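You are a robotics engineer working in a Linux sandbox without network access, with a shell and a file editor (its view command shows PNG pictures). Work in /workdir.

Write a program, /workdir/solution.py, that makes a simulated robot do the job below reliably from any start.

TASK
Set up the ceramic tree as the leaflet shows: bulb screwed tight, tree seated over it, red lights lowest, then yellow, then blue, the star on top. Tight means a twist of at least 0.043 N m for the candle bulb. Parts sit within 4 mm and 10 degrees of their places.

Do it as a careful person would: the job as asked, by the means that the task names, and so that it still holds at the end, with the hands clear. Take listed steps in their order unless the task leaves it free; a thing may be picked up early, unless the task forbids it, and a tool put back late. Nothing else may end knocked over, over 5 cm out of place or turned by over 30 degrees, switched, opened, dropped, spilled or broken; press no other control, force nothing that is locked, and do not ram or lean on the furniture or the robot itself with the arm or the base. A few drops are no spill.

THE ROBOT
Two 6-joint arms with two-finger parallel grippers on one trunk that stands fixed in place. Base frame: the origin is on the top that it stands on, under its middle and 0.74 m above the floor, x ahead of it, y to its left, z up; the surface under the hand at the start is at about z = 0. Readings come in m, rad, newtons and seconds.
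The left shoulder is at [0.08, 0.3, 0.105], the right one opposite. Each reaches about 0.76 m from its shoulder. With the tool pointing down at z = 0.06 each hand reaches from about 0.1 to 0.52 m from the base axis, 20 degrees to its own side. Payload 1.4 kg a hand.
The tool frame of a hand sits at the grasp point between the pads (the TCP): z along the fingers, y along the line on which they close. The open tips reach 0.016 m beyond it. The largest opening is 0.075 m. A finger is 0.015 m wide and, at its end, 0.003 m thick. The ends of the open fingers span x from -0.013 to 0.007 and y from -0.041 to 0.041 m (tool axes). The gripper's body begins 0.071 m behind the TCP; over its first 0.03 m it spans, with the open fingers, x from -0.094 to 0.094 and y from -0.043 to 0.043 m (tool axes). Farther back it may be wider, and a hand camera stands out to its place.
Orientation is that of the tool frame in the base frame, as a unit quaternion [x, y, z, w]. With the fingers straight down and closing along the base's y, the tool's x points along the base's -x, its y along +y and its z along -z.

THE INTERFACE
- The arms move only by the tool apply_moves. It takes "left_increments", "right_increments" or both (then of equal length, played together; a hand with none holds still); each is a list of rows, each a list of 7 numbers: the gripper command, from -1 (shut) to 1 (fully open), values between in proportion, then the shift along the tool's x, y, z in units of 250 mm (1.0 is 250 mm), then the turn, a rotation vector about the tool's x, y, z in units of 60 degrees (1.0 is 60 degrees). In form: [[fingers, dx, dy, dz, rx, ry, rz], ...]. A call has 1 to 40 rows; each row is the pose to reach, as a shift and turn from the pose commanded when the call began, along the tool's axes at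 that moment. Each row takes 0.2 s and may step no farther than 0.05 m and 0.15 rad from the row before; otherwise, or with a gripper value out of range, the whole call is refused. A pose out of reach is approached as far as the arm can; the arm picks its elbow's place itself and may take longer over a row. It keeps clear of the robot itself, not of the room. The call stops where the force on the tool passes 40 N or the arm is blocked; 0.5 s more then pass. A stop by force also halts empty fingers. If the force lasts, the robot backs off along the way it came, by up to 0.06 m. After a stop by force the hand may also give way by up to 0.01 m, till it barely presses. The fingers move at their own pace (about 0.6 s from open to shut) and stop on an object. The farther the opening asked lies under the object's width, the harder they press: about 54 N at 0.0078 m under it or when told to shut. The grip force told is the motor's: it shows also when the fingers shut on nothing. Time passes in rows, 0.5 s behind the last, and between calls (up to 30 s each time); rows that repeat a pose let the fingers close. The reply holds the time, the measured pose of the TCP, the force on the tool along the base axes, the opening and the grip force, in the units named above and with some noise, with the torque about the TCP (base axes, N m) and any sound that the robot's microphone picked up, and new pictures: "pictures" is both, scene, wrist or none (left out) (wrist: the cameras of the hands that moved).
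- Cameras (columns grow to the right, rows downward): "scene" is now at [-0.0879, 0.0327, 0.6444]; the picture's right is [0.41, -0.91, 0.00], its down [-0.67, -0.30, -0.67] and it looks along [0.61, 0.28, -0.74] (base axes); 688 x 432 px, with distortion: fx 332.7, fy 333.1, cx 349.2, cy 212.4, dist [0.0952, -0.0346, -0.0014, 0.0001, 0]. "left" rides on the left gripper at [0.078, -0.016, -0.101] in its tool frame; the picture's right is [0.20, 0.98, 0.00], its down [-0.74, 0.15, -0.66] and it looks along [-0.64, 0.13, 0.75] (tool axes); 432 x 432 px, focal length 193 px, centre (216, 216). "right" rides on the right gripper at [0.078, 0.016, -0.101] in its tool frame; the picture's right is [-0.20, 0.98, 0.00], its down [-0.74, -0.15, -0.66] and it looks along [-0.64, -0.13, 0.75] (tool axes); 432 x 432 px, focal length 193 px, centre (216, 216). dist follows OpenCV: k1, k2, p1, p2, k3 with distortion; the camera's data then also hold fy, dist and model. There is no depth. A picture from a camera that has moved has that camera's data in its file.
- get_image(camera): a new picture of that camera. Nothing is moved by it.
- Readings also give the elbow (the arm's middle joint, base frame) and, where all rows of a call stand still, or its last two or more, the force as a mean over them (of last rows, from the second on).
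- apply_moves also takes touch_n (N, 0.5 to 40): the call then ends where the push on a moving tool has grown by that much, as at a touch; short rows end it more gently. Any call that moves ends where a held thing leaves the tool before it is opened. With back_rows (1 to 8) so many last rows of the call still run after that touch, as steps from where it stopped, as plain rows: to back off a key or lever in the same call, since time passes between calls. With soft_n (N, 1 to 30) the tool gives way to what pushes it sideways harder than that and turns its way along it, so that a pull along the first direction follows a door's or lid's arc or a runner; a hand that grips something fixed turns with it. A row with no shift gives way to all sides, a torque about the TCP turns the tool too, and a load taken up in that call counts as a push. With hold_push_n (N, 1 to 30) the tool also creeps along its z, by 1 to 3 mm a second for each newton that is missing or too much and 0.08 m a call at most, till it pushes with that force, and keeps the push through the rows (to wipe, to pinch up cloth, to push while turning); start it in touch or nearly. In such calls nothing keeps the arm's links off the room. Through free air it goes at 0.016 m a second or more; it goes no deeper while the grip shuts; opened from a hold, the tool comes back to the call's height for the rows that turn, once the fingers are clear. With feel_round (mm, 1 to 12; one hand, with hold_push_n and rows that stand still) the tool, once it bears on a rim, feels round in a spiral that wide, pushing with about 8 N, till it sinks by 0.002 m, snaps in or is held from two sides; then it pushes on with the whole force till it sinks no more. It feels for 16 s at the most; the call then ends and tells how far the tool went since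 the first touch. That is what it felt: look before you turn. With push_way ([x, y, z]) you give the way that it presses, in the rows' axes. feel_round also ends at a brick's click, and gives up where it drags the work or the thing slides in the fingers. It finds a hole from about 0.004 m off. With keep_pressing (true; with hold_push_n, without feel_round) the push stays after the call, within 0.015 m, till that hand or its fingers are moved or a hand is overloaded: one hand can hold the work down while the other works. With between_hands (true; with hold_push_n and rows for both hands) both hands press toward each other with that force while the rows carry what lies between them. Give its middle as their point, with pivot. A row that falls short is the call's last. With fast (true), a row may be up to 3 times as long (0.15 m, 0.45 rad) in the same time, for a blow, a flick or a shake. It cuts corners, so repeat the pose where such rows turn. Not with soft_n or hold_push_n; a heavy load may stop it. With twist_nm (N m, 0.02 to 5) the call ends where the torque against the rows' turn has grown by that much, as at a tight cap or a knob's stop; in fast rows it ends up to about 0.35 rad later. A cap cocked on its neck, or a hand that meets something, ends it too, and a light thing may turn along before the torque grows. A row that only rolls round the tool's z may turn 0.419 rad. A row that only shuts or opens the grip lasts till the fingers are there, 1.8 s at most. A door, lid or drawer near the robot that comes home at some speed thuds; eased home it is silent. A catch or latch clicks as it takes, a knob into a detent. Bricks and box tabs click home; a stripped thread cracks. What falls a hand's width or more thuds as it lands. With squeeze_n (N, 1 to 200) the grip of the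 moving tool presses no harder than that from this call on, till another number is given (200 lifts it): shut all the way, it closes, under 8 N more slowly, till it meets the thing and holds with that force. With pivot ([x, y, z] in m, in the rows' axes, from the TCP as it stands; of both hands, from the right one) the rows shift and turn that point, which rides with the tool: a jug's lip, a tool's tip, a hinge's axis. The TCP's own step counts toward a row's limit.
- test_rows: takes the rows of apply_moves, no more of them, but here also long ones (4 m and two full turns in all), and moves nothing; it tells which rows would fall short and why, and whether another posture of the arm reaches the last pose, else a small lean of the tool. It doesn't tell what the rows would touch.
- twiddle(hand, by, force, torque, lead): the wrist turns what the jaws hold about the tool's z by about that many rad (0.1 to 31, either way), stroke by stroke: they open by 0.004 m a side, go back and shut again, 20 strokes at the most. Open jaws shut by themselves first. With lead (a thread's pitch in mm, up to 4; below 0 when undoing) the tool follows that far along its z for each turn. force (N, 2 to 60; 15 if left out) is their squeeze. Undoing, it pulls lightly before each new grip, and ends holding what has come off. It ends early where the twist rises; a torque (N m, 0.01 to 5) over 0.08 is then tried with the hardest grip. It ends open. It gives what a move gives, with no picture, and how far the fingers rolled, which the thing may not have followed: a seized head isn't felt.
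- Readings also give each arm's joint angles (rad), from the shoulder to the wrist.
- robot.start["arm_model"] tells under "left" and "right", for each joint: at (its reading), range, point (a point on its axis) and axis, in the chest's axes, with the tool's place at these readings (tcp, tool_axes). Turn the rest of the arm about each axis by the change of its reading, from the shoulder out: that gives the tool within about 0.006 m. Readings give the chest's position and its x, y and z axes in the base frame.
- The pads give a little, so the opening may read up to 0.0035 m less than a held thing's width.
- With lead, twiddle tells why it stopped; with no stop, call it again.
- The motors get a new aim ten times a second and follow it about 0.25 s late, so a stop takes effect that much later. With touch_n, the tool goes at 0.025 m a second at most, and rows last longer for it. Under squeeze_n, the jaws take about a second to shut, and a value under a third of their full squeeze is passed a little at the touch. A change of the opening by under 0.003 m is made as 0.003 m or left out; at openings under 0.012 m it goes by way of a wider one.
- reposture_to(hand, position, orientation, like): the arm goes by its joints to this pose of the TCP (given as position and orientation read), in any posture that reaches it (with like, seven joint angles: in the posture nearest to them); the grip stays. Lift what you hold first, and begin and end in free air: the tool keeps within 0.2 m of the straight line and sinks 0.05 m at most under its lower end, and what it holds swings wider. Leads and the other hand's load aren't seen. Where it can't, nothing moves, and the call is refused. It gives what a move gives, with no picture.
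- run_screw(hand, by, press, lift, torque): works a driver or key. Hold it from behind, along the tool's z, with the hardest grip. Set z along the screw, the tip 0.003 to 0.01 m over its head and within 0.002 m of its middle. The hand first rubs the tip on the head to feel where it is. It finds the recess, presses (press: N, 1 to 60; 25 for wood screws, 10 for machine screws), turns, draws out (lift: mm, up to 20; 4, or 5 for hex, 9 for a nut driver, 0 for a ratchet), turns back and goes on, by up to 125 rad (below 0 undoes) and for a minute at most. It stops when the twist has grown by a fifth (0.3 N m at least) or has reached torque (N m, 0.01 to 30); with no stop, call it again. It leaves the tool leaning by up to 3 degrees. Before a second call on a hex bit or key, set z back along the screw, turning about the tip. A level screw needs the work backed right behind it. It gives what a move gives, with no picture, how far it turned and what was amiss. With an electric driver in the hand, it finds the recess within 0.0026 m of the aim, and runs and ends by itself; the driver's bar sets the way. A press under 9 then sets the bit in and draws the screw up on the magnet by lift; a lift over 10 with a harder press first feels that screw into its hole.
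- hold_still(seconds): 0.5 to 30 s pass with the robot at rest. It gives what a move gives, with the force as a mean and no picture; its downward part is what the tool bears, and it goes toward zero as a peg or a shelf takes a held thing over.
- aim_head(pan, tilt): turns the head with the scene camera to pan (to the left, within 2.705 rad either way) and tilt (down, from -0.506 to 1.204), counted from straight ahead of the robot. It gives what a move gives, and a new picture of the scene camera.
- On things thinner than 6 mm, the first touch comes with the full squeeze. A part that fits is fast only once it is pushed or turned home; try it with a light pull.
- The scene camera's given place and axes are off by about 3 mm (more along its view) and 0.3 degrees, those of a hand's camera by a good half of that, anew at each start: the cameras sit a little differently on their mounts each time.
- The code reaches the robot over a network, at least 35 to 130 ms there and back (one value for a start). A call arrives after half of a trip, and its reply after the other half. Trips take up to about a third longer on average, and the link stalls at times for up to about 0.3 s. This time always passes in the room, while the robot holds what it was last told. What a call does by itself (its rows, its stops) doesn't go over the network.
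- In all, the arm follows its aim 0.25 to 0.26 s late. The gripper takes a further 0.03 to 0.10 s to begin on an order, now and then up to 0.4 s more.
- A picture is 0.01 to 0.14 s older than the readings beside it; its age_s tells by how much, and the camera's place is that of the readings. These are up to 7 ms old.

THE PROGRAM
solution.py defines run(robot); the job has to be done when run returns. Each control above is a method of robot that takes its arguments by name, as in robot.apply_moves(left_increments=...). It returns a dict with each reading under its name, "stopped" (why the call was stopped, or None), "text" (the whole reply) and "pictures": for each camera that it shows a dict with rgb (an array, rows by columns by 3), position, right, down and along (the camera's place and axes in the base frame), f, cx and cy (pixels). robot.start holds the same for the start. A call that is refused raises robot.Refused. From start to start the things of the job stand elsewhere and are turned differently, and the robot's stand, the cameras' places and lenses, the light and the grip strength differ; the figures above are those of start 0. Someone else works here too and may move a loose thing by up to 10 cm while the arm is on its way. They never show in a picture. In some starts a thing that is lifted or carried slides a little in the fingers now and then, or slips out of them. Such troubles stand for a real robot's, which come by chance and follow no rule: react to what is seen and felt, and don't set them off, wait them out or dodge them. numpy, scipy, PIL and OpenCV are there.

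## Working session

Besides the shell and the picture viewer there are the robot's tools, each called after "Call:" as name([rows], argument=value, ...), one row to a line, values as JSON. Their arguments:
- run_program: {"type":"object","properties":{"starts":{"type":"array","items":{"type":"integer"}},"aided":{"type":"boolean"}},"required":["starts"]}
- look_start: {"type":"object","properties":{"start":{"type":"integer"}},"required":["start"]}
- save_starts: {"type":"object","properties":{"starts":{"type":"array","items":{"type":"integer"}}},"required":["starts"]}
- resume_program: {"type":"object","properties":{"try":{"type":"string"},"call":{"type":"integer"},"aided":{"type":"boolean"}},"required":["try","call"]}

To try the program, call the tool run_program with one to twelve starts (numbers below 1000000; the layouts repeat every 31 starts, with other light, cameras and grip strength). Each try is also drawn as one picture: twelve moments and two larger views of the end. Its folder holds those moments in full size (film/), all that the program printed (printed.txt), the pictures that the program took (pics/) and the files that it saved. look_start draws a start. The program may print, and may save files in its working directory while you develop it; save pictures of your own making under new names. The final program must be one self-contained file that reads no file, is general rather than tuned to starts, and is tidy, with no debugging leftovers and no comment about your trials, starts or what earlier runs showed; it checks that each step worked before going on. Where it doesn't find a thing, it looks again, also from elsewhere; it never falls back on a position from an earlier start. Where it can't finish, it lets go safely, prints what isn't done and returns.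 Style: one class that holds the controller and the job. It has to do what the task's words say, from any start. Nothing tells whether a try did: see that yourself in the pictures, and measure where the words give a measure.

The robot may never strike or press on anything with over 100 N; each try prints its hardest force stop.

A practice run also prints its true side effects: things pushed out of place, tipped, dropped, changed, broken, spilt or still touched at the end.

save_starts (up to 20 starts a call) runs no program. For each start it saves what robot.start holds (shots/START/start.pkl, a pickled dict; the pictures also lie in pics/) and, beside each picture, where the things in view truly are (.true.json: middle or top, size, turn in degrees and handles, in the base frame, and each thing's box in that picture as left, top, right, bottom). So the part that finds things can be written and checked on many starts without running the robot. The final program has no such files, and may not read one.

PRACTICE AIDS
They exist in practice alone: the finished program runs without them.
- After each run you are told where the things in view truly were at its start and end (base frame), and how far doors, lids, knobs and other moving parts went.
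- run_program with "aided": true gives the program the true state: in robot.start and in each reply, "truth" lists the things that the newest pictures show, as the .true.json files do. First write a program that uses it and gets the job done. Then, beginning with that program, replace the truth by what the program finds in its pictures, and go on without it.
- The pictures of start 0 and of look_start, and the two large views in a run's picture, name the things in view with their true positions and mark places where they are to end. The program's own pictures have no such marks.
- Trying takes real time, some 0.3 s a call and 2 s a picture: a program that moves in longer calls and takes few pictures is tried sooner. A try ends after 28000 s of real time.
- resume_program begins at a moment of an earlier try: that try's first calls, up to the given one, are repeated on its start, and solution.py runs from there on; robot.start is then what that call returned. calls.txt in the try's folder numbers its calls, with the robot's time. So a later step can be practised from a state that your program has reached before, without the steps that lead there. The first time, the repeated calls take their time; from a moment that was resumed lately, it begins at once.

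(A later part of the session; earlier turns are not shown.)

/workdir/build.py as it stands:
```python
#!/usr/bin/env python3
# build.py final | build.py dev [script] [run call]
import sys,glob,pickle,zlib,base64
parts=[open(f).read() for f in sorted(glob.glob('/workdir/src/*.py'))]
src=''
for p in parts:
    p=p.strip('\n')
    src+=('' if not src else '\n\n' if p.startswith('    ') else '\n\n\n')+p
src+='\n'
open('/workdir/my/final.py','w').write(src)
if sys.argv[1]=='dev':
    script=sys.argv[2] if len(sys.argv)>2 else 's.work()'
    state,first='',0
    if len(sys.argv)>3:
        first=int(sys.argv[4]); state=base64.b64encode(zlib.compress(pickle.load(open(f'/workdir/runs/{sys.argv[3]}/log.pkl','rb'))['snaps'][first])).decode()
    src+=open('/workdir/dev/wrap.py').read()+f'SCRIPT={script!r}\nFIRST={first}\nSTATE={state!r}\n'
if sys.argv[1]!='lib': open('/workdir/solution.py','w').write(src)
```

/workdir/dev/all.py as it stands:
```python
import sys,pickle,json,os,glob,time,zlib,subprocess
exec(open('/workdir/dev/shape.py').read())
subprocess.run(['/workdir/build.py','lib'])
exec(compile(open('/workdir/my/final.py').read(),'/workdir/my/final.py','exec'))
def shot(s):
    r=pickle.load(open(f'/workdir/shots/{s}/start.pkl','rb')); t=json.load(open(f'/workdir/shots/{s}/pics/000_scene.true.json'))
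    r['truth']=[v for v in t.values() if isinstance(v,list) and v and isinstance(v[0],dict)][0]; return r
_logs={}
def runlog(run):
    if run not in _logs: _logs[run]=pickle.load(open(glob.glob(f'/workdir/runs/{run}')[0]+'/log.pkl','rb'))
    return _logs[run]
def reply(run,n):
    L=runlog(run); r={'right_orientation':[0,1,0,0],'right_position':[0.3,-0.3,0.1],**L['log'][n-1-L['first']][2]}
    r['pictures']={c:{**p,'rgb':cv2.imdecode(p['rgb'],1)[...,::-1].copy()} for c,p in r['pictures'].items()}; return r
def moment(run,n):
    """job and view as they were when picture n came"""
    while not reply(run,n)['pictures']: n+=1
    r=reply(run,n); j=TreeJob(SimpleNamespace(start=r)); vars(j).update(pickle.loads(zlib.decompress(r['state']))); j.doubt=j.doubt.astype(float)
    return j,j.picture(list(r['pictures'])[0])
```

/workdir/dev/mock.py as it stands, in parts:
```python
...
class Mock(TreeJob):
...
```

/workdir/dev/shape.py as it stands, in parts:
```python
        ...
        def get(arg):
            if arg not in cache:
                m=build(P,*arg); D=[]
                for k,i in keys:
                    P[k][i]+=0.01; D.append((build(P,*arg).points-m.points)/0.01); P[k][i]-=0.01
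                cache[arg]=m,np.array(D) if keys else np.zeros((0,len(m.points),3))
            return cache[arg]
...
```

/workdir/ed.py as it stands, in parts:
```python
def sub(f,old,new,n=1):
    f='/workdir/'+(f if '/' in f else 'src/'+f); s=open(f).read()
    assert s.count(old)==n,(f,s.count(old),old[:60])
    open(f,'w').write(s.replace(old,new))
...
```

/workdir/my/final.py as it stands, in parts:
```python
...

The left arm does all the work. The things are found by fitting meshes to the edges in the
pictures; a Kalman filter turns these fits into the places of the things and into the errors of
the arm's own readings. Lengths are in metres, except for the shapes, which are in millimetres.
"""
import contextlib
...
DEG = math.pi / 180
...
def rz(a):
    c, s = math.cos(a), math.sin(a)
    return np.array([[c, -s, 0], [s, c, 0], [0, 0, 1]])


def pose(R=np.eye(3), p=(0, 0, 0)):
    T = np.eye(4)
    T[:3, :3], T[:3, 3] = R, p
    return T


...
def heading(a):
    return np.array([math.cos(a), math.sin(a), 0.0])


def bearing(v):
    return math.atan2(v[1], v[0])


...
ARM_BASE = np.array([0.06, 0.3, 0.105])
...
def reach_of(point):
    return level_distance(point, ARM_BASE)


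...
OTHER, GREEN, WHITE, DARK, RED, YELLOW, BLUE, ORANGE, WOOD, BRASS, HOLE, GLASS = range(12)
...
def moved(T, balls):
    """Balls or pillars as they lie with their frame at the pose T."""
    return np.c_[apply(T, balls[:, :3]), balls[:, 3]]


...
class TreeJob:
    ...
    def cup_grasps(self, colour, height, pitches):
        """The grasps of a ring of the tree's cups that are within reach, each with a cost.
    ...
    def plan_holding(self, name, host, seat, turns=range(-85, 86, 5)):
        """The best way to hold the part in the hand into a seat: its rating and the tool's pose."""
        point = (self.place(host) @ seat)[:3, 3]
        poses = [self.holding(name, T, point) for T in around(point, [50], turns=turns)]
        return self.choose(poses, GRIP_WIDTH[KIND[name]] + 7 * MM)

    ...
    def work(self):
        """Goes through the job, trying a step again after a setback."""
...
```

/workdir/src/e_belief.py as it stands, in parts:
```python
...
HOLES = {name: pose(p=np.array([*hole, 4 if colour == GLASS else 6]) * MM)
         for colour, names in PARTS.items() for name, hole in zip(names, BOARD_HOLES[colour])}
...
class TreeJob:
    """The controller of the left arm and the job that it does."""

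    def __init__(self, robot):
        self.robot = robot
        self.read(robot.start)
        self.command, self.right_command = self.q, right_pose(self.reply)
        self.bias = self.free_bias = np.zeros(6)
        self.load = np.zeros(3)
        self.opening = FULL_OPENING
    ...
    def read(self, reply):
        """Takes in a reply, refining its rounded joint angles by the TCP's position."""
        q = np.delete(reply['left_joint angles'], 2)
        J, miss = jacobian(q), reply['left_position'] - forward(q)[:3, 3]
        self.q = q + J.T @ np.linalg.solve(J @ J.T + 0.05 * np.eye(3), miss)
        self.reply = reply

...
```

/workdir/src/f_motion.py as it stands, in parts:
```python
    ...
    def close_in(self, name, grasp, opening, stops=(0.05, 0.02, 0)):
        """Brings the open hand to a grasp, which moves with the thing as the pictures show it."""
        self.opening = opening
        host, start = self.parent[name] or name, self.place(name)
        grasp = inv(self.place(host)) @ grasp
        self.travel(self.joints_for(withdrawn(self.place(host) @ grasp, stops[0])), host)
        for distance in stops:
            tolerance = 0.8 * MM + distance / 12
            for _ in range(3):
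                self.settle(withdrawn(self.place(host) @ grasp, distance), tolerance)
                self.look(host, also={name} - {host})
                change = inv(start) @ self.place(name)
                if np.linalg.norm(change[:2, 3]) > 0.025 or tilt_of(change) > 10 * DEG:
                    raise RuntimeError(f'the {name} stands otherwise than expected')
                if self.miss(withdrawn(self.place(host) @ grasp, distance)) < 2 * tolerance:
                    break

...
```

```bash
cd /workdir; cat > /tmp/mv.py <<'E'
exec(open('/workdir/dev/all.py').read())
j,v=moment('032_start112',486); r,T=j.plan_holding('yellow light 1','board',HOLES['yellow light 1']); print(r,bearing(T[:3,2])/DEG)
seen={}; starts=set()
for d in sorted(glob.glob('/workdir/runs/0[123]*/trace.txt')):
    run=d.split('/')[-2]; t=open(d).read(); s=int(run.split('start')[1])
    if 'seat_tree' in t or 'has moved' in t: starts.add(s)
    if s in seen or 'SETBACK' not in t and 'SLACK' not in t: continue
    import re
    last={}
    for m in re.finditer(r'^(\d+) +(?:saw (tree|foot|board) .* at \[ *(\S+) +(\S+)|> (drag|shut) (\w+))',t,re.M):
        if m[5]: last.pop({'cup':'tree'}.get(m[6],m[6]),None); hold=int(m[1]); continue
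        p=np.array([float(m[3]),float(m[4])])
        if m[2] in last and np.linalg.norm(p-last[m[2]])>44 and int(m[1])>globals().get('hold',-99)+16: seen[s]=1; print(run,m[1],m[2],last[m[2]].round(),(p-last[m[2]]).round(),'reach %.3f'%reach_of(p/1000)); break
        last[m[2]]=p
    hold=-99
print(len(starts))
E
python3 /tmp/mv.py
```

```text
3.8759876665925885 -1.4600622539314194
017_start8 222 tree [562. 117.] [-46.  63.] reach 0.471
018_start1 29 foot [476.  85.] [-16. -47.] reach 0.478
018_start2 215 tree [578. 150.] [-71.   4.] reach 0.470
018_start3 331 tree [594. 172.] [-66.  29.] reach 0.478
019_start10 136 tree [564. 121.] [-49.  66.] reach 0.469
019_start4 109 tree [577. 140.] [-60.  57.] reach 0.468
019_start5 102 tree [567. 104.] [-72.   1.] reach 0.477
019_start6 45 tree [762.  58.] [-55.  85.] reach 0.665
020_start11 212 tree [578. 158.] [-63.  33.] reach 0.468
020_start13 202 tree [623.  63.] [-57.  40.] reach 0.543
020_start15 215 tree [574. 138.] [-64.  33.] reach 0.468
020_start16 197 tree [561. 106.] [-69.   7.] reach 0.471
020_start18 10 foot [562.  41.] [-45. -58.] reach 0.556
020_start20 205 tree [488.   5.] [-111.  -48.] reach 0.467
022_start0 224 tree [493.  51.] [-98. -74.] reach 0.466
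022_start21 217 tree [570. 135.] [-49.  67.] reach 0.471
022_start23 10 foot [588.  58.] [30. 55.] reach 0.588
023_start33 256 tree [571. 136.] [-68.  10.] reach 0.469
023_start34 214 tree [598. 175.] [-63.  26.] reach 0.485
023_start36 214 tree [563. 100.] [-71.   6.] reach 0.474
023_start44 228 tree [605.  24.] [-49.  61.] reach 0.541
023_start51 213 tree [496.   7.] [-114.  -50.] reach 0.471
023_start57 212 tree [561.  86.] [-64.  34.] reach 0.472
025_start102 10 foot [566.  68.] [50. 50.] reach 0.585
025_start103 306 tree [567. 123.] [-57.  45.] reach 0.469
027_start207 219 tree [478. -28.] [-98. -21.] reach 0.474
027_start214 218 tree [564. 112.] [-74.   4.] reach 0.468
031_start50 231 tree [569. 114.] [-65.  30.] reach 0.471
031_start81 252 tree [573. 118.] [-70.  37.] reach 0.466
032_start112 247 tree [571. 108.] [-69.  31.] reach 0.471
032_start19 58 tree [760.  27.] [ 60. -66.] reach 0.833
64
```

```bash
cd /workdir; cat > /tmp/lim.py <<'E'
import sys; sys.argv=['x']; __name__='x'
exec(open('/workdir/dev/mock.py').read())
m=Mock(5); del m.parent['leaflet']
for yaw in (0,11,22,34,45):
    out=[]
    for c,h,ps in ((BLUE,5,(20,14,8,2,-4)),(YELLOW,5,(26,22,20)),(YELLOW,7,(26,22,18)),(RED,11,(44,40,36))):
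        best=None
        for r in np.arange(0.79,0.87,0.004):
            m.local['tree']=pose(rz((yaw-20)*DEG),ARM_BASE*[1,1,0]+r*heading(-20*DEG))
            g=list(m.cup_grasps(c,h,ps))
            if g: best='%.3f p%d'%(r,round(-math.asin(g[0][1][2,2])/DEG))
        out.append(best)
    print(yaw,out)
E
python3 /tmp/lim.py
```

```text
0 ['0.810 p2', None, None, None]
11 ['0.818 p2', None, None, None]
22 ['0.818 p2', None, None, None]
34 ['0.822 p2', None, None, None]
45 ['0.822 p2', None, '0.790 p18', None]
```

```bash
cd /workdir; sed -i "s/del m.parent\['leaflet'\]/del m.parent['leaflet'], m.parent['foot']/" /tmp/lim.py; python3 /tmp/lim.py
```

```text
0 ['0.810 p2', '0.806 p20', '0.810 p18', None]
11 ['0.818 p2', '0.806 p20', '0.810 p18', None]
22 ['0.818 p2', '0.802 p20', '0.806 p18', None]
34 ['0.822 p2', '0.798 p20', '0.802 p18', None]
45 ['0.822 p2', '0.790 p20', '0.794 p18', None]
```

```bash
cd /workdir; cat > /tmp/e8.py <<'E'
from ed import *
sub('a_geom.py','''The left arm does all the work. The things are found by fitting meshes to the edges in the
pictures; a Kalman filter turns these fits into the places of the things and into the errors of
the arm's own readings. Lengths are in metres, except for the shapes, which are in millimetres.
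''','''The left arm does the work; the right one only slides the leaflet back where that had to be moved.
The things are found by fitting meshes to the edges in the pictures; a Kalman filter turns these
fits into the places of the things and into the errors of the arm's own readings. Lengths are in
metres, except for the shapes, which are in millimetres.
''')
sub('e_belief.py','The controller of the left arm and the job that it does.','The controller of the arms and the job that they do.')
sub('f_motion.py',"stands otherwise than expected","has moved or leans")
E
PYTHONPATH=/workdir python3 /tmp/e8.py; ./build.py dev; awk 'length>100{print FILENAME": "FNR}' my/final.py; python3 -m pyflakes my/final.py 2>&1 | head -3; wc -l my/final.py; ALL=1 python3 dev/mock.py 19 | cut -c1-100
```

```text
my/final.py: 285
python3.13: No module named pyflakes
1831 my/final.py
Setback: the hand cannot get at the foot.
Setback: the hand cannot get at the foot.
Setback: the hand cannot get at the foot.
Setback: the hand cannot get at the foot.
Setback: the hand cannot get at the foot.
Setback: the hand cannot get at the foot.
Not done: bulb, tree, red light 1, red light 2, red light 3, red light 4, yellow light 1, yellow lig
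19 R[ 0.27 -0.33] [0.59 0.03] 24 25 1s
```

Call:
run_program(starts=[205,236,217,218,219,220,221,222,223,224,225,226])

```text
start 205: the program ran to its end; ended at 1857 s after 992 calls; force stops 0; side effects: none; picture: runs/033_start205/film.png
truly, at the start (base frame, m): tree foot middle [0.592, 0.029, 0.027], turned -178.0 degrees; glazed tree middle [0.764, 0.024, 0.094], turned 177.0 degrees; peg light middle [0.313, 0.165, 0.022], turned -130.0 degrees; peg light middle [0.329, 0.111, 0.022], turned -129.0 degrees; peg light middle [0.346, 0.056, 0.022], turned -133.0 degrees; peg light middle [0.256, 0.059, 0.022], turned -114.0 degrees; peg light middle [0.38, 0.125, 0.025], turned -127.0 degrees; peg light middle [0.289, 0.128, 0.026], turned -126.0 degrees; peg light middle [0.31, 0.075, 0.022], turned -130.0 degrees; peg light middle [0.327, 0.021, 0.022], turned -138.0 degrees; peg light middle [0.348, 0.146, 0.022], turned -130.0 degrees; peg light middle [0.365, 0.091, 0.022], turned -130.0 degrees; peg light middle [0.272, 0.093, 0.024], turned -129.0 degrees; peg light middle [0.291, 0.04, 0.022], turned -129.0 degrees; tree star middle [0.302, -0.016, 0.035], turned -125.0 degrees; candle bulb middle [0.243, 0.015, 0.029], turned -128.0 degrees
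truly, at the end (base frame, m): tree foot middle [0.684, 0.135, 0.027], turned -29.0 degrees; glazed tree middle [0.685, 0.136, 0.122], turned -29.0 degrees; peg light middle [0.614, 0.115, 0.056], turned -3.0 degrees; peg light middle [0.642, 0.123, 0.144], turned -95.0 degrees; tree star middle [0.685, 0.135, 0.234], turned -34.0 degrees; peg light board middle [0.307, 0.072, 0.008], turned -118.0 degrees; tree leaflet middle [0.504, 0.025, 0.133], turned -99.0 degrees
479 close_in Setback: the yellow light 2 has moved or leans.
487 close_in Setback: the yellow light 2 has moved or leans.
The tree is set up.

calls 992 pics 293 cpu 99

start 236: the program ran to its end; ended at 1606 s after 876 calls; force stops 0; side effects: none; picture: runs/033_start236/film.png
truly, at the start (base frame, m): tree foot middle [0.592, 0.029, 0.027], turned -178.0 degrees; glazed tree middle [0.764, 0.024, 0.094], turned 177.0 degrees; peg light middle [0.313, 0.165, 0.022], turned -130.0 degrees; peg light middle [0.329, 0.111, 0.022], turned -129.0 degrees; peg light middle [0.346, 0.056, 0.022], turned -133.0 degrees; peg light middle [0.256, 0.059, 0.022], turned -114.0 degrees; peg light middle [0.38, 0.125, 0.025], turned -127.0 degrees; peg light middle [0.289, 0.128, 0.026], turned -126.0 degrees; peg light middle [0.31, 0.075, 0.022], turned -130.0 degrees; peg light middle [0.327, 0.021, 0.022], turned -138.0 degrees; peg light middle [0.348, 0.146, 0.022], turned -130.0 degrees; peg light middle [0.365, 0.091, 0.022], turned -130.0 degrees; peg light middle [0.272, 0.093, 0.024], turned -129.0 degrees; peg light middle [0.291, 0.04, 0.022], turned -129.0 degrees; tree star middle [0.302, -0.016, 0.035], turned -125.0 degrees; candle bulb middle [0.243, 0.015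, 0.029], turned -128.0 degrees
truly, at the end (base frame, m): tree foot middle [0.683, 0.119, 0.027], turned 139.0 degrees; glazed tree middle [0.684, 0.119, 0.122], turned 139.0 degrees; peg light middle [0.639, 0.116, 0.144], turned -89.0 degrees; tree star middle [0.683, 0.119, 0.234], turned -39.0 degrees; peg light board middle [0.301, 0.074, 0.008], turned -117.0 degrees; tree leaflet middle [0.496, 0.028, 0.133], turned -97.0 degrees
436 close_in Setback: the yellow light 2 has moved or leans.
473 close_in Setback: the yellow light 1 has moved or leans.
The tree is set up.

calls 876 pics 285 cpu 96

start 217: the program ran to its end; ended at 1386 s after 765 calls; force stops 0; side effects: none; picture: runs/033_start217/film.png
truly, at the start (base frame, m): tree foot middle [0.579, 0.053, 0.027], turned 175.0 degrees; glazed tree middle [0.783, 0.114, 0.094], turned 148.0 degrees; peg light middle [0.412, 0.188, 0.022], turned -159.0 degrees; peg light middle [0.389, 0.136, 0.022], turned -159.0 degrees; peg light middle [0.367, 0.084, 0.022], turned -159.0 degrees; peg light middle [0.3, 0.144, 0.022], turned -159.0 degrees; peg light middle [0.441, 0.114, 0.022], turned -159.0 degrees; peg light middle [0.375, 0.173, 0.022], turned -159.0 degrees; peg light middle [0.352, 0.122, 0.022], turned -159.0 degrees; peg light middle [0.33, 0.07, 0.022], turned -159.0 degrees; peg light middle [0.427, 0.151, 0.022], turned -159.0 degrees; peg light middle [0.404, 0.099, 0.022], turned -159.0 degrees; peg light middle [0.338, 0.159, 0.022], turned -159.0 degrees; peg light middle [0.315, 0.107, 0.022], turned -159.0 degrees; tree star middle [0.286, 0.058, 0.035], turned -159.0 degrees; candle bulb middle [0.262, 0.118, 0.029], turned -159.0 degrees
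truly, at the end (base frame, m): tree foot middle [0.542, 0.212, 0.027], turned -105.0 degrees; glazed tree middle [0.542, 0.212, 0.122], turned -107.0 degrees; peg light middle [0.476, 0.177, 0.056], turned -92.0 degrees; peg light middle [0.507, 0.279, 0.056], turned -171.0 degrees; peg light middle [0.577, 0.145, 0.056], turned 1.0 degrees; peg light middle [0.485, 0.23, 0.101], turned -150.0 degrees; peg light middle [0.56, 0.269, 0.101], turned 114.0 degrees; peg light middle [0.524, 0.155, 0.101], turned -135.0 degrees; peg light middle [0.563, 0.172, 0.144], turned -110.0 degrees; peg light middle [0.521, 0.252, 0.144], turned 170.0 degrees; peg light middle [0.503, 0.191, 0.144], turned -100.0 degrees; tree star middle [0.542, 0.212, 0.234], turned 163.0 degrees; tree leaflet middle [0.469, -0.216, 0.133], turned 168.0 degrees; peg light board middle [0.345, 0.12, 0.008], turned -159.0 degrees
The tree is set up.

calls 765 pics 231 cpu 70

start 218: the program ran to its end; ended at 1394 s after 775 calls; force stops 0; side effects: none; picture: runs/033_start218/film.png
truly, at the start (base frame, m): tree foot middle [0.558, 0.019, 0.027], turned 175.0 degrees; glazed tree middle [0.755, 0.047, 0.094], turned 169.0 degrees; peg light middle [0.43, -0.022, 0.022], turned 166.0 degrees; peg light middle [0.382, -0.052, 0.022], turned 166.0 degrees; peg light middle [0.334, -0.081, 0.022], turned 166.0 degrees; peg light middle [0.314, 0.006, 0.022], turned 166.0 degrees; peg light middle [0.412, -0.1, 0.022], turned 166.0 degrees; peg light middle [0.392, -0.013, 0.022], turned 166.0 degrees; peg light middle [0.343, -0.042, 0.022], turned 166.0 degrees; peg light middle [0.295, -0.072, 0.022], turned 166.0 degrees; peg light middle [0.421, -0.061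, 0.022], turned 166.0 degrees; peg light middle [0.373, -0.09, 0.022], turned 166.0 degrees; peg light middle [0.353, -0.003, 0.022], turned 166.0 degrees; peg light middle [0.304, -0.033, 0.022], turned 166.0 degrees; tree star middle [0.252, -0.056, 0.035], turned 166.0 degrees; candle bulb middle [0.268, 0.007, 0.029], turned 166.0 degrees
truly, at the end (base frame, m): tree foot middle [0.484, 0.09, 0.027], turned -115.0 degrees; glazed tree middle [0.484, 0.09, 0.122], turned -117.0 degrees; peg light middle [0.413, 0.067, 0.056], turned -124.0 degrees; peg light middle [0.461, 0.162, 0.056], turned 164.0 degrees; peg light middle [0.508, 0.019, 0.056], turned -35.0 degrees; peg light middle [0.511, 0.144, 0.101], turned 99.0 degrees; peg light middle [0.538, 0.063, 0.101], turned 75.0 degrees; peg light middle [0.457, 0.036, 0.101], turned -161.0 degrees; peg light middle [0.43, 0.117, 0.101], turned 78.0 degrees; peg light middle [0.499, 0.048, 0.144], turned -134.0 degrees; peg light middle [0.442, 0.076, 0.144], turned -131.0 degrees; peg light middle [0.47, 0.133, 0.144], turned 158.0 degrees; tree star middle [0.485, 0.09, 0.234], turned 153.0 degrees; tree leaflet middle [0.59, -0.285, 0.133], turned 173.0 degrees; peg light board middle [0.337, -0.04, 0.008], turned 165.0 degrees
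The tree is set up.

calls 775 pics 232 cpu 68

start 219: the program ran to its end; ended at 1477 s after 819 calls; force stops 0; side effects: none; picture: runs/033_start219/film.png
truly, at the start (base frame, m): tree foot middle [0.567, -0.002, 0.027], turned 178.0 degrees; glazed tree middle [0.791, 0.077, 0.094], turned 162.0 degrees; peg light middle [0.402, 0.094, 0.022], turned -158.0 degrees; peg light middle [0.379, 0.042, 0.022], turned -158.0 degrees; peg light middle [0.357, -0.01, 0.022], turned -158.0 degrees; peg light middle [0.29, 0.049, 0.022], turned -158.0 degrees; peg light middle [0.431, 0.019, 0.022], turned -158.0 degrees; peg light middle [0.364, 0.079, 0.022], turned -158.0 degrees; peg light middle [0.342, 0.027, 0.022], turned -158.0 degrees; peg light middle [0.32, -0.025, 0.022], turned -158.0 degrees; peg light middle [0.416, 0.056, 0.022], turned -158.0 degrees; peg light middle [0.394, 0.004, 0.022], turned -158.0 degrees; peg light middle [0.327, 0.064, 0.022], turned -158.0 degrees; peg light middle [0.305, 0.012, 0.022], turned -158.0 degrees; tree star middle [0.276, -0.037, 0.035], turned -158.0 degrees; candle bulb middle [0.252, 0.023, 0.029], turned -158.0 degrees
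truly, at the end (base frame, m): tree foot middle [0.514, 0.163, 0.027], turned -57.0 degrees; glazed tree middle [0.514, 0.163, 0.122], turned -55.0 degrees; peg light middle [0.44, 0.176, 0.056], turned -125.0 degrees; peg light middle [0.501, 0.089, 0.056], turned -36.0 degrees; peg light middle [0.527, 0.237, 0.056], turned 157.0 degrees; peg light middle [0.48, 0.212, 0.101], turned 178.0 degrees; peg light middle [0.549, 0.113, 0.101], turned -62.0 degrees; peg light middle [0.465, 0.128, 0.101], turned -130.0 degrees; peg light middle [0.506, 0.118, 0.144], turned -39.0 degrees; peg light middle [0.522, 0.207, 0.144], turned -133.0 degrees; peg light middle [0.47, 0.17, 0.144], turned -107.0 degrees; tree star middle [0.514, 0.163, 0.234], turned 125.0 degrees; tree leaflet middle [0.536, -0.203, 0.133], turned -177.0 degrees; peg light board middle [0.336, 0.026, 0.008], turned -158.0 degrees
The tree is set up.

calls 819 pics 242 cpu 67

start 220: the program ran to its end; ended at 1419 s after 780 calls; force stops 0; side effects: none; picture: runs/033_start220/film.png
truly, at the start (base frame, m): tree foot middle [0.569, 0.051, 0.027], turned -172.0 degrees; glazed tree middle [0.778, 0.101, 0.094], turned 172.0 degrees; peg light middle [0.435, 0.135, 0.022], turned -168.0 degrees; peg light middle [0.404, 0.088, 0.022], turned -168.0 degrees; peg light middle [0.373, 0.04, 0.022], turned -168.0 degrees; peg light middle [0.318, 0.111, 0.022], turned -168.0 degrees; peg light middle [0.452, 0.057, 0.022], turned -168.0 degrees; peg light middle [0.396, 0.127, 0.022], turned -168.0 degrees; peg light middle [0.365, 0.08, 0.022], turned -168.0 degrees; peg light middle [0.334, 0.032, 0.022], turned -168.0 degrees; peg light middle [0.443, 0.096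, 0.022], turned -168.0 degrees; peg light middle [0.413, 0.049, 0.022], turned -168.0 degrees; peg light middle [0.357, 0.119, 0.022], turned -168.0 degrees; peg light middle [0.326, 0.071, 0.022], turned -168.0 degrees; tree star middle [0.289, 0.028, 0.035], turned -168.0 degrees; candle bulb middle [0.276, 0.092, 0.029], turned -168.0 degrees
truly, at the end (base frame, m): tree foot middle [0.529, 0.197, 0.027], turned 105.0 degrees; glazed tree middle [0.529, 0.197, 0.122], turned 103.0 degrees; peg light middle [0.465, 0.237, 0.056], turned -166.0 degrees; peg light middle [0.568, 0.261, 0.056], turned 129.0 degrees; peg light middle [0.489, 0.133, 0.056], turned -88.0 degrees; peg light middle [0.515, 0.256, 0.101], turned 152.0 degrees; peg light middle [0.47, 0.183, 0.101], turned -132.0 degrees; peg light middle [0.542, 0.138, 0.101], turned -42.0 degrees; peg light middle [0.567, 0.173, 0.144], turned 90.0 degrees; peg light middle [0.49, 0.221, 0.144], turned 111.0 degrees; peg light middle [0.505, 0.158, 0.144], turned -154.0 degrees; peg light middle [0.553, 0.235, 0.144], turned 127.0 degrees; tree star middle [0.528, 0.197, 0.234], turned -166.0 degrees; peg light board middle [0.358, 0.08, 0.008], turned -168.0 degrees; tree leaflet middle [0.616, -0.28, 0.133], turned 161.0 degrees
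The tree is set up.

calls 780 pics 233 cpu 67

start 221: the program ran to its end; ended at 1377 s after 743 calls; force stops 0; side effects: none; picture: runs/033_start221/film.png
truly, at the start (base frame, m): tree foot middle [0.584, 0.047, 0.027], turned 170.0 degrees; glazed tree middle [0.769, 0.043, 0.094], turned -169.0 degrees; peg light middle [0.403, 0.131, 0.022], turned -163.0 degrees; peg light middle [0.377, 0.081, 0.022], turned -163.0 degrees; peg light middle [0.35, 0.031, 0.022], turned -163.0 degrees; peg light middle [0.288, 0.095, 0.022], turned -163.0 degrees; peg light middle [0.427, 0.054, 0.022], turned -163.0 degrees; peg light middle [0.365, 0.119, 0.022], turned -163.0 degrees; peg light middle [0.338, 0.069, 0.022], turned -163.0 degrees; peg light middle [0.312, 0.019, 0.022], turned -163.0 degrees; peg light middle [0.415, 0.093, 0.022], turned -163.0 degrees; peg light middle [0.388, 0.042, 0.022], turned -163.0 degrees; peg light middle [0.326, 0.107, 0.022], turned -163.0 degrees; peg light middle [0.3, 0.057, 0.022], turned -163.0 degrees; tree star middle [0.268, 0.01, 0.035], turned -163.0 degrees; candle bulb middle [0.248, 0.072, 0.029], turned -163.0 degrees
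truly, at the end (base frame, m): tree foot middle [0.519, 0.179, 0.027], turned -107.0 degrees; glazed tree middle [0.519, 0.179, 0.122], turned -109.0 degrees; peg light middle [0.552, 0.111, 0.056], turned -24.0 degrees; peg light middle [0.487, 0.247, 0.056], turned -174.0 degrees; peg light middle [0.452, 0.146, 0.056], turned -67.0 degrees; peg light middle [0.539, 0.235, 0.101], turned 126.0 degrees; peg light middle [0.462, 0.199, 0.102], turned -162.0 degrees; peg light middle [0.499, 0.122, 0.101], turned -131.0 degrees; peg light middle [0.539, 0.138, 0.144], turned -106.0 degrees; peg light middle [0.5, 0.219, 0.144], turned 174.0 degrees; peg light middle [0.479, 0.159, 0.144], turned -90.0 degrees; tree star middle [0.519, 0.179, 0.234], turned 161.0 degrees; peg light board middle [0.332, 0.068, 0.008], turned -162.0 degrees; tree leaflet middle [0.695, -0.254, 0.133], turned 165.0 degrees
The tree is set up.

calls 743 pics 230 cpu 66

start 222: the program ran to its end; ended at 1396 s after 759 calls; force stops 0; side effects: none; picture: runs/033_start222/film.png
truly, at the start (base frame, m): tree foot middle [0.57, 0.079, 0.027], turned -167.0 degrees; glazed tree middle [0.768, 0.034, 0.094], turned 156.0 degrees; peg light middle [0.414, 0.016, 0.022], turned -176.0 degrees; peg light middle [0.377, -0.027, 0.022], turned -176.0 degrees; peg light middle [0.34, -0.07, 0.022], turned -176.0 degrees; peg light middle [0.294, 0.007, 0.022], turned -176.0 degrees; peg light middle [0.42, -0.064, 0.022], turned -176.0 degrees; peg light middle [0.374, 0.013, 0.022], turned -176.0 degrees; peg light middle [0.337, -0.03, 0.022], turned -176.0 degrees; peg light middle [0.3, -0.073, 0.022], turned -176.0 degrees; peg light middle [0.417,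 -0.024, 0.022], turned -176.0 degrees; peg light middle [0.38, -0.067, 0.022], turned -176.0 degrees; peg light middle [0.334, 0.01, 0.022], turned -176.0 degrees; peg light middle [0.297, -0.033, 0.022], turned -176.0 degrees; tree star middle [0.255, -0.071, 0.035], turned -176.0 degrees; candle bulb middle [0.25, -0.007, 0.029], turned -176.0 degrees
truly, at the end (base frame, m): tree foot middle [0.5, 0.11, 0.027], turned 159.0 degrees; glazed tree middle [0.5, 0.11, 0.122], turned 161.0 degrees; peg light middle [0.467, 0.178, 0.056], turned 157.0 degrees; peg light middle [0.432, 0.077, 0.056], turned -111.0 degrees; peg light middle [0.533, 0.042, 0.056], turned -16.0 degrees; peg light middle [0.443, 0.129, 0.101], turned -143.0 degrees; peg light middle [0.481, 0.053, 0.101], turned -65.0 degrees; peg light middle [0.52, 0.167, 0.101], turned -158.0 degrees; peg light middle [0.52, 0.069, 0.144], turned -106.0 degrees; peg light middle [0.48, 0.15, 0.144], turned 177.0 degrees; peg light middle [0.54, 0.13, 0.144], turned 160.0 degrees; peg light middle [0.46, 0.09, 0.144], turned -98.0 degrees; tree star middle [0.5, 0.11, 0.234], turned 161.0 degrees; tree leaflet middle [0.533, -0.244, 0.133], turned 173.0 degrees; peg light board middle [0.33, -0.029, 0.008], turned -176.0 degrees
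6 close_in Setback: the foot is not seen where it should be.
The tree is set up.

calls 759 pics 226 cpu 68

start 223: the program ran to its end; ended at 1386 s after 754 calls; force stops 0; side effects: none; picture: runs/033_start223/film.png
truly, at the start (base frame, m): tree foot middle [0.58, 0.016, 0.027], turned -165.0 degrees; glazed tree middle [0.76, 0.058, 0.094], turned 173.0 degrees; peg light middle [0.425, -0.011, 0.022], turned 141.0 degrees; peg light middle [0.369, -0.017, 0.022], turned 141.0 degrees; peg light middle [0.313, -0.023, 0.022], turned 141.0 degrees; peg light middle [0.332, 0.065, 0.022], turned 141.0 degrees; peg light middle [0.375, -0.073, 0.022], turned 141.0 degrees; peg light middle [0.394, 0.014, 0.022], turned 141.0 degrees; peg light middle [0.338, 0.009, 0.022], turned 141.0 degrees; peg light middle [0.282, 0.003, 0.022], turned 141.0 degrees; peg light middle [0.4, -0.042, 0.022], turned 141.0 degrees; peg light middle [0.344, -0.048, 0.022], turned 141.0 degrees; peg light middle [0.363, 0.04, 0.022], turned 141.0 degrees; peg light middle [0.307, 0.034, 0.022], turned 141.0 degrees; tree star middle [0.25, 0.035, 0.035], turned 141.0 degrees; candle bulb middle [0.291, 0.085, 0.029], turned 141.0 degrees
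truly, at the end (base frame, m): tree foot middle [0.479, 0.123, 0.027], turned 60.0 degrees; glazed tree middle [0.479, 0.123, 0.122], turned 58.0 degrees; peg light middle [0.462, 0.196, 0.056], turned 107.0 degrees; peg light middle [0.406, 0.106, 0.056], turned 160.0 degrees; peg light middle [0.496, 0.049, 0.056], turned 2.0 degrees; peg light middle [0.428, 0.155, 0.101], turned 131.0 degrees; peg light middle [0.448, 0.072, 0.101], turned 164.0 degrees; peg light middle [0.523, 0.133, 0.144], turned 117.0 degrees; peg light middle [0.469, 0.167, 0.144], turned 126.0 degrees; peg light middle [0.435, 0.113, 0.144], turned -178.0 degrees; peg light middle [0.489, 0.079, 0.144], turned -148.0 degrees; tree star middle [0.479, 0.123, 0.234], turned 148.0 degrees; tree leaflet middle [0.621, -0.281, 0.133], turned 169.0 degrees; peg light board middle [0.332, 0.014, 0.008], turned 141.0 degrees
The tree is set up.

calls 754 pics 226 cpu 69

start 224: the program ran to its end; ended at 932 s after 476 calls; force stops 0; side effects: none; picture: runs/033_start224/film.png
truly, at the start (base frame, m): tree foot middle [0.565, -0.011, 0.027], turned -167.0 degrees; glazed tree middle [0.753, -0.024, 0.094], turned -158.0 degrees; peg light middle [0.435, 0.166, 0.022], turned 180.0 degrees; peg light middle [0.395, 0.126, 0.022], turned 180.0 degrees; peg light middle [0.355, 0.086, 0.022], turned 180.0 degrees; peg light middle [0.315, 0.166, 0.022], turned 180.0 degrees; peg light middle [0.435, 0.086, 0.022], turned 180.0 degrees; peg light middle [0.395, 0.166, 0.022], turned 180.0 degrees; peg light middle [0.355, 0.126, 0.022], turned 180.0 degrees; peg light middle [0.315, 0.086, 0.022], turned 180.0 degrees; peg light middle [0.435, 0.126, 0.022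], turned 180.0 degrees; peg light middle [0.395, 0.086, 0.022], turned 180.0 degrees; peg light middle [0.355, 0.166, 0.022], turned 180.0 degrees; peg light middle [0.315, 0.126, 0.022], turned 180.0 degrees; tree star middle [0.27, 0.091, 0.035], turned 180.0 degrees; candle bulb middle [0.27, 0.156, 0.029], turned 180.0 degrees
truly, at the end (base frame, m): tree foot middle [0.389, -0.033, 0.027], turned -167.0 degrees; glazed tree middle [0.39, -0.033, 0.122], turned -168.0 degrees; peg light middle [0.43, 0.03, 0.056], turned 92.0 degrees; peg light middle [0.406, -0.108, 0.006], turned -60.0 degrees; peg light middle [0.354, 0.086, 0.022], turned 180.0 degrees; peg light middle [0.326, 0.007, 0.056], turned 175.0 degrees; peg light middle [0.434, 0.086, 0.022], turned 180.0 degrees; peg light middle [0.394, 0.166, 0.022], turned 180.0 degrees; peg light middle [0.354, 0.126, 0.022], turned 180.0 degrees; peg light middle [0.314, 0.086, 0.022], turned 180.0 degrees; peg light middle [0.434, 0.126, 0.022], turned 180.0 degrees; peg light middle [0.394, 0.086, 0.022], turned 180.0 degrees; peg light middle [0.354, 0.166, 0.022], turned 180.0 degrees; peg light middle [0.314, 0.126, 0.022], turned 180.0 degrees; tree star middle [0.269, 0.091, 0.035], turned 180.0 degrees; tree leaflet middle [0.585, -0.283, 0.133], turned -175.0 degrees
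6 close_in Setback: the foot is not seen where it should be.
56 drag Setback: the arm stopped: stopped in row 13 (left hand): the arm was blocked; the commanded pose is now the measured one.
460 insert Setback: the red light 2 does not go in.
468 travel Setback: the arm stopped: stopped in row 1 (left hand): the arm was blocked; the commanded pose is now the measured one.
468 recover Setback: a pose is out of reach.
468 recover Setback: a pose is out of reach.
468 recover Setback: a pose is out of reach.
468 recover Setback: a pose is out of reach.
472 insert Not done: red light 2, red light 3, yellow light 1, yellow light 2, yellow light 3, yellow light 4, blue light 1, blue light 2, blue light 3, blue light 4, star, last look.
56 TEXT ['stopped in row 13 (left hand): the arm was blocked; the commanded pose is now the measured one']
374 TEXT ['the left forearm leant on something, up to 6 N']
390 TEXT ['the left forearm leant on something, up to 4 N']
391 TEXT ['the left forearm leant on something, up to 4 N']
392 TEXT ['the left forearm leant on something, up to 4 N']
393 TEXT ['the left forearm leant on something, up to 4 N']
431 TEXT ['the left forearm leant on something, up to 6 N']
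468 TEXT ['stopped in row 1 (left hand): the arm was blocked; the commanded pose is now the measured one']
475 TEXT ['heard: thud']
calls 476 pics 152 cpu 39

start 225: the program ran to its end; ended at 1350 s after 761 calls; force stops 0; side effects: none; picture: runs/033_start225/film.png
truly, at the start (base frame, m): tree foot middle [0.563, -0.011, 0.027], turned -172.0 degrees; glazed tree middle [0.762, 0.0, 0.094], turned -173.0 degrees; peg light middle [0.419, 0.097, 0.022], turned -180.0 degrees; peg light middle [0.379, 0.056, 0.022], turned -180.0 degrees; peg light middle [0.339, 0.016, 0.022], turned -180.0 degrees; peg light middle [0.299, 0.096, 0.022], turned -180.0 degrees; peg light middle [0.419, 0.017, 0.022], turned -180.0 degrees; peg light middle [0.379, 0.096, 0.022], turned -180.0 degrees; peg light middle [0.339, 0.056, 0.022], turned -180.0 degrees; peg light middle [0.299, 0.016, 0.022], turned -180.0 degrees; peg light middle [0.419, 0.057, 0.022], turned -180.0 degrees; peg light middle [0.379, 0.016, 0.022], turned -180.0 degrees; peg light middle [0.339, 0.096, 0.022], turned -180.0 degrees; peg light middle [0.299, 0.056, 0.022], turned -180.0 degrees; tree star middle [0.254, 0.021, 0.035], turned -180.0 degrees; candle bulb middle [0.254, 0.086, 0.029], turned -180.0 degrees
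truly, at the end (base frame, m): tree foot middle [0.515, 0.183, 0.027], turned 37.0 degrees; glazed tree middle [0.515, 0.183, 0.122], turned 35.0 degrees; peg light middle [0.441, 0.197, 0.056], turned -172.0 degrees; peg light middle [0.529, 0.257, 0.056], turned 106.0 degrees; peg light middle [0.501, 0.109, 0.056], turned 2.0 degrees; peg light middle [0.481, 0.233, 0.101], turned 150.0 degrees; peg light middle [0.549, 0.133, 0.101], turned 73.0 degrees; peg light middle [0.466, 0.149, 0.101], turned 138.0 degrees; peg light middle [0.56, 0.175, 0.144], turned 113.0 degrees; peg light middle [0.471, 0.191, 0.144], turned 128.0 degrees; peg light middle [0.507, 0.139, 0.144], turned -144.0 degrees; peg light middle [0.524, 0.227, 0.144], turned 124.0 degrees; tree star middle [0.515, 0.183, 0.234], turned 125.0 degrees; tree leaflet middle [0.516, -0.256, 0.133], turned 174.0 degrees; peg light board middle [0.332, 0.058, 0.008], turned 180.0 degrees
The tree is set up.

calls 761 pics 229 cpu 66

start 226: the program ran to its end; ended at 1437 s after 786 calls; force stops 0; side effects: none; picture: runs/033_start226/film.png
truly, at the start (base frame, m): tree foot middle [0.576, 0.068, 0.027], turned 177.0 degrees; glazed tree middle [0.777, -0.009, 0.094], turned -171.0 degrees; peg light middle [0.402, 0.115, 0.022], turned -164.0 degrees; peg light middle [0.375, 0.066, 0.022], turned -164.0 degrees; peg light middle [0.347, 0.016, 0.022], turned -164.0 degrees; peg light middle [0.287, 0.082, 0.022], turned -164.0 degrees; peg light middle [0.424, 0.038, 0.022], turned -164.0 degrees; peg light middle [0.363, 0.104, 0.022], turned -164.0 degrees; peg light middle [0.336, 0.055, 0.022], turned -164.0 degrees; peg light middle [0.309, 0.005,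 0.022], turned -164.0 degrees; peg light middle [0.413, 0.077, 0.022], turned -164.0 degrees; peg light middle [0.386, 0.027, 0.022], turned -164.0 degrees; peg light middle [0.325, 0.093, 0.022], turned -164.0 degrees; peg light middle [0.298, 0.043, 0.022], turned -164.0 degrees; tree star middle [0.264, -0.003, 0.035], turned -164.0 degrees; candle bulb middle [0.246, 0.06, 0.029], turned -164.0 degrees
truly, at the end (base frame, m): tree foot middle [0.509, 0.165, 0.027], turned 115.0 degrees; glazed tree middle [0.509, 0.165, 0.122], turned 113.0 degrees; peg light middle [0.538, 0.234, 0.056], turned 116.0 degrees; peg light middle [0.44, 0.194, 0.057], turned -153.0 degrees; peg light middle [0.48, 0.095, 0.056], turned -72.0 degrees; peg light middle [0.454, 0.142, 0.101], turned -118.0 degrees; peg light middle [0.486, 0.221, 0.102], turned 162.0 degrees; peg light middle [0.532, 0.109, 0.101], turned -34.0 degrees; peg light middle [0.551, 0.147, 0.144], turned 116.0 degrees; peg light middle [0.468, 0.182, 0.144], turned -159.0 degrees; peg light middle [0.492, 0.123, 0.144], turned -143.0 degrees; peg light middle [0.527, 0.207, 0.144], turned 140.0 degrees; tree star middle [0.509, 0.165, 0.234], turned -157.0 degrees; tree leaflet middle [0.452, -0.17, 0.133], turned -176.0 degrees; peg light board middle [0.329, 0.055, 0.008], turned -164.0 degrees
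The tree is set up.

calls 786 pics 231 cpu 68
```

```bash
cd /workdir; ls; wc -l src/*; cat runs/033_start224/printed.txt | tail -40
```

```text
build.py
dev
ed.py
my
pics
runs
shots
solution.py
src
start0
  220 src/a_geom.py
   59 src/b_mesh.py
  178 src/c_shapes.py
  261 src/d_vision.py
  296 src/e_belief.py
  242 src/f_motion.py
  571 src/g_job.py
 1827 total
6 close_in Setback: the foot is not seen where it should be.
56 drag Setback: the arm stopped: stopped in row 13 (left hand): the arm was blocked; the commanded pose is now the measured one.
460 insert Setback: the red light 2 does not go in.
468 travel Setback: the arm stopped: stopped in row 1 (left hand): the arm was blocked; the commanded pose is now the measured one.
468 recover Setback: a pose is out of reach.
468 recover Setback: a pose is out of reach.
468 recover Setback: a pose is out of reach.
468 recover Setback: a pose is out of reach.
472 insert Not done: red light 2, red light 3, yellow light 1, yellow light 2, yellow light 3, yellow light 4, blue light 1, blue light 2, blue light 3, blue light 4, star, last look.
56 TEXT ['stopped in row 13 (left hand): the arm was blocked; the commanded pose is now the measured one']
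374 TEXT ['the left forearm leant on something, up to 6 N']
390 TEXT ['the left forearm leant on something, up to 4 N']
391 TEXT ['the left forearm leant on something, up to 4 N']
392 TEXT ['the left forearm leant on something, up to 4 N']
393 TEXT ['the left forearm leant on something, up to 4 N']
431 TEXT ['the left forearm leant on something, up to 6 N']
468 TEXT ['stopped in row 1 (left hand): the arm was blocked; the commanded pose is now the measured one']
475 TEXT ['heard: thud']
calls 476 pics 152 cpu 39
```

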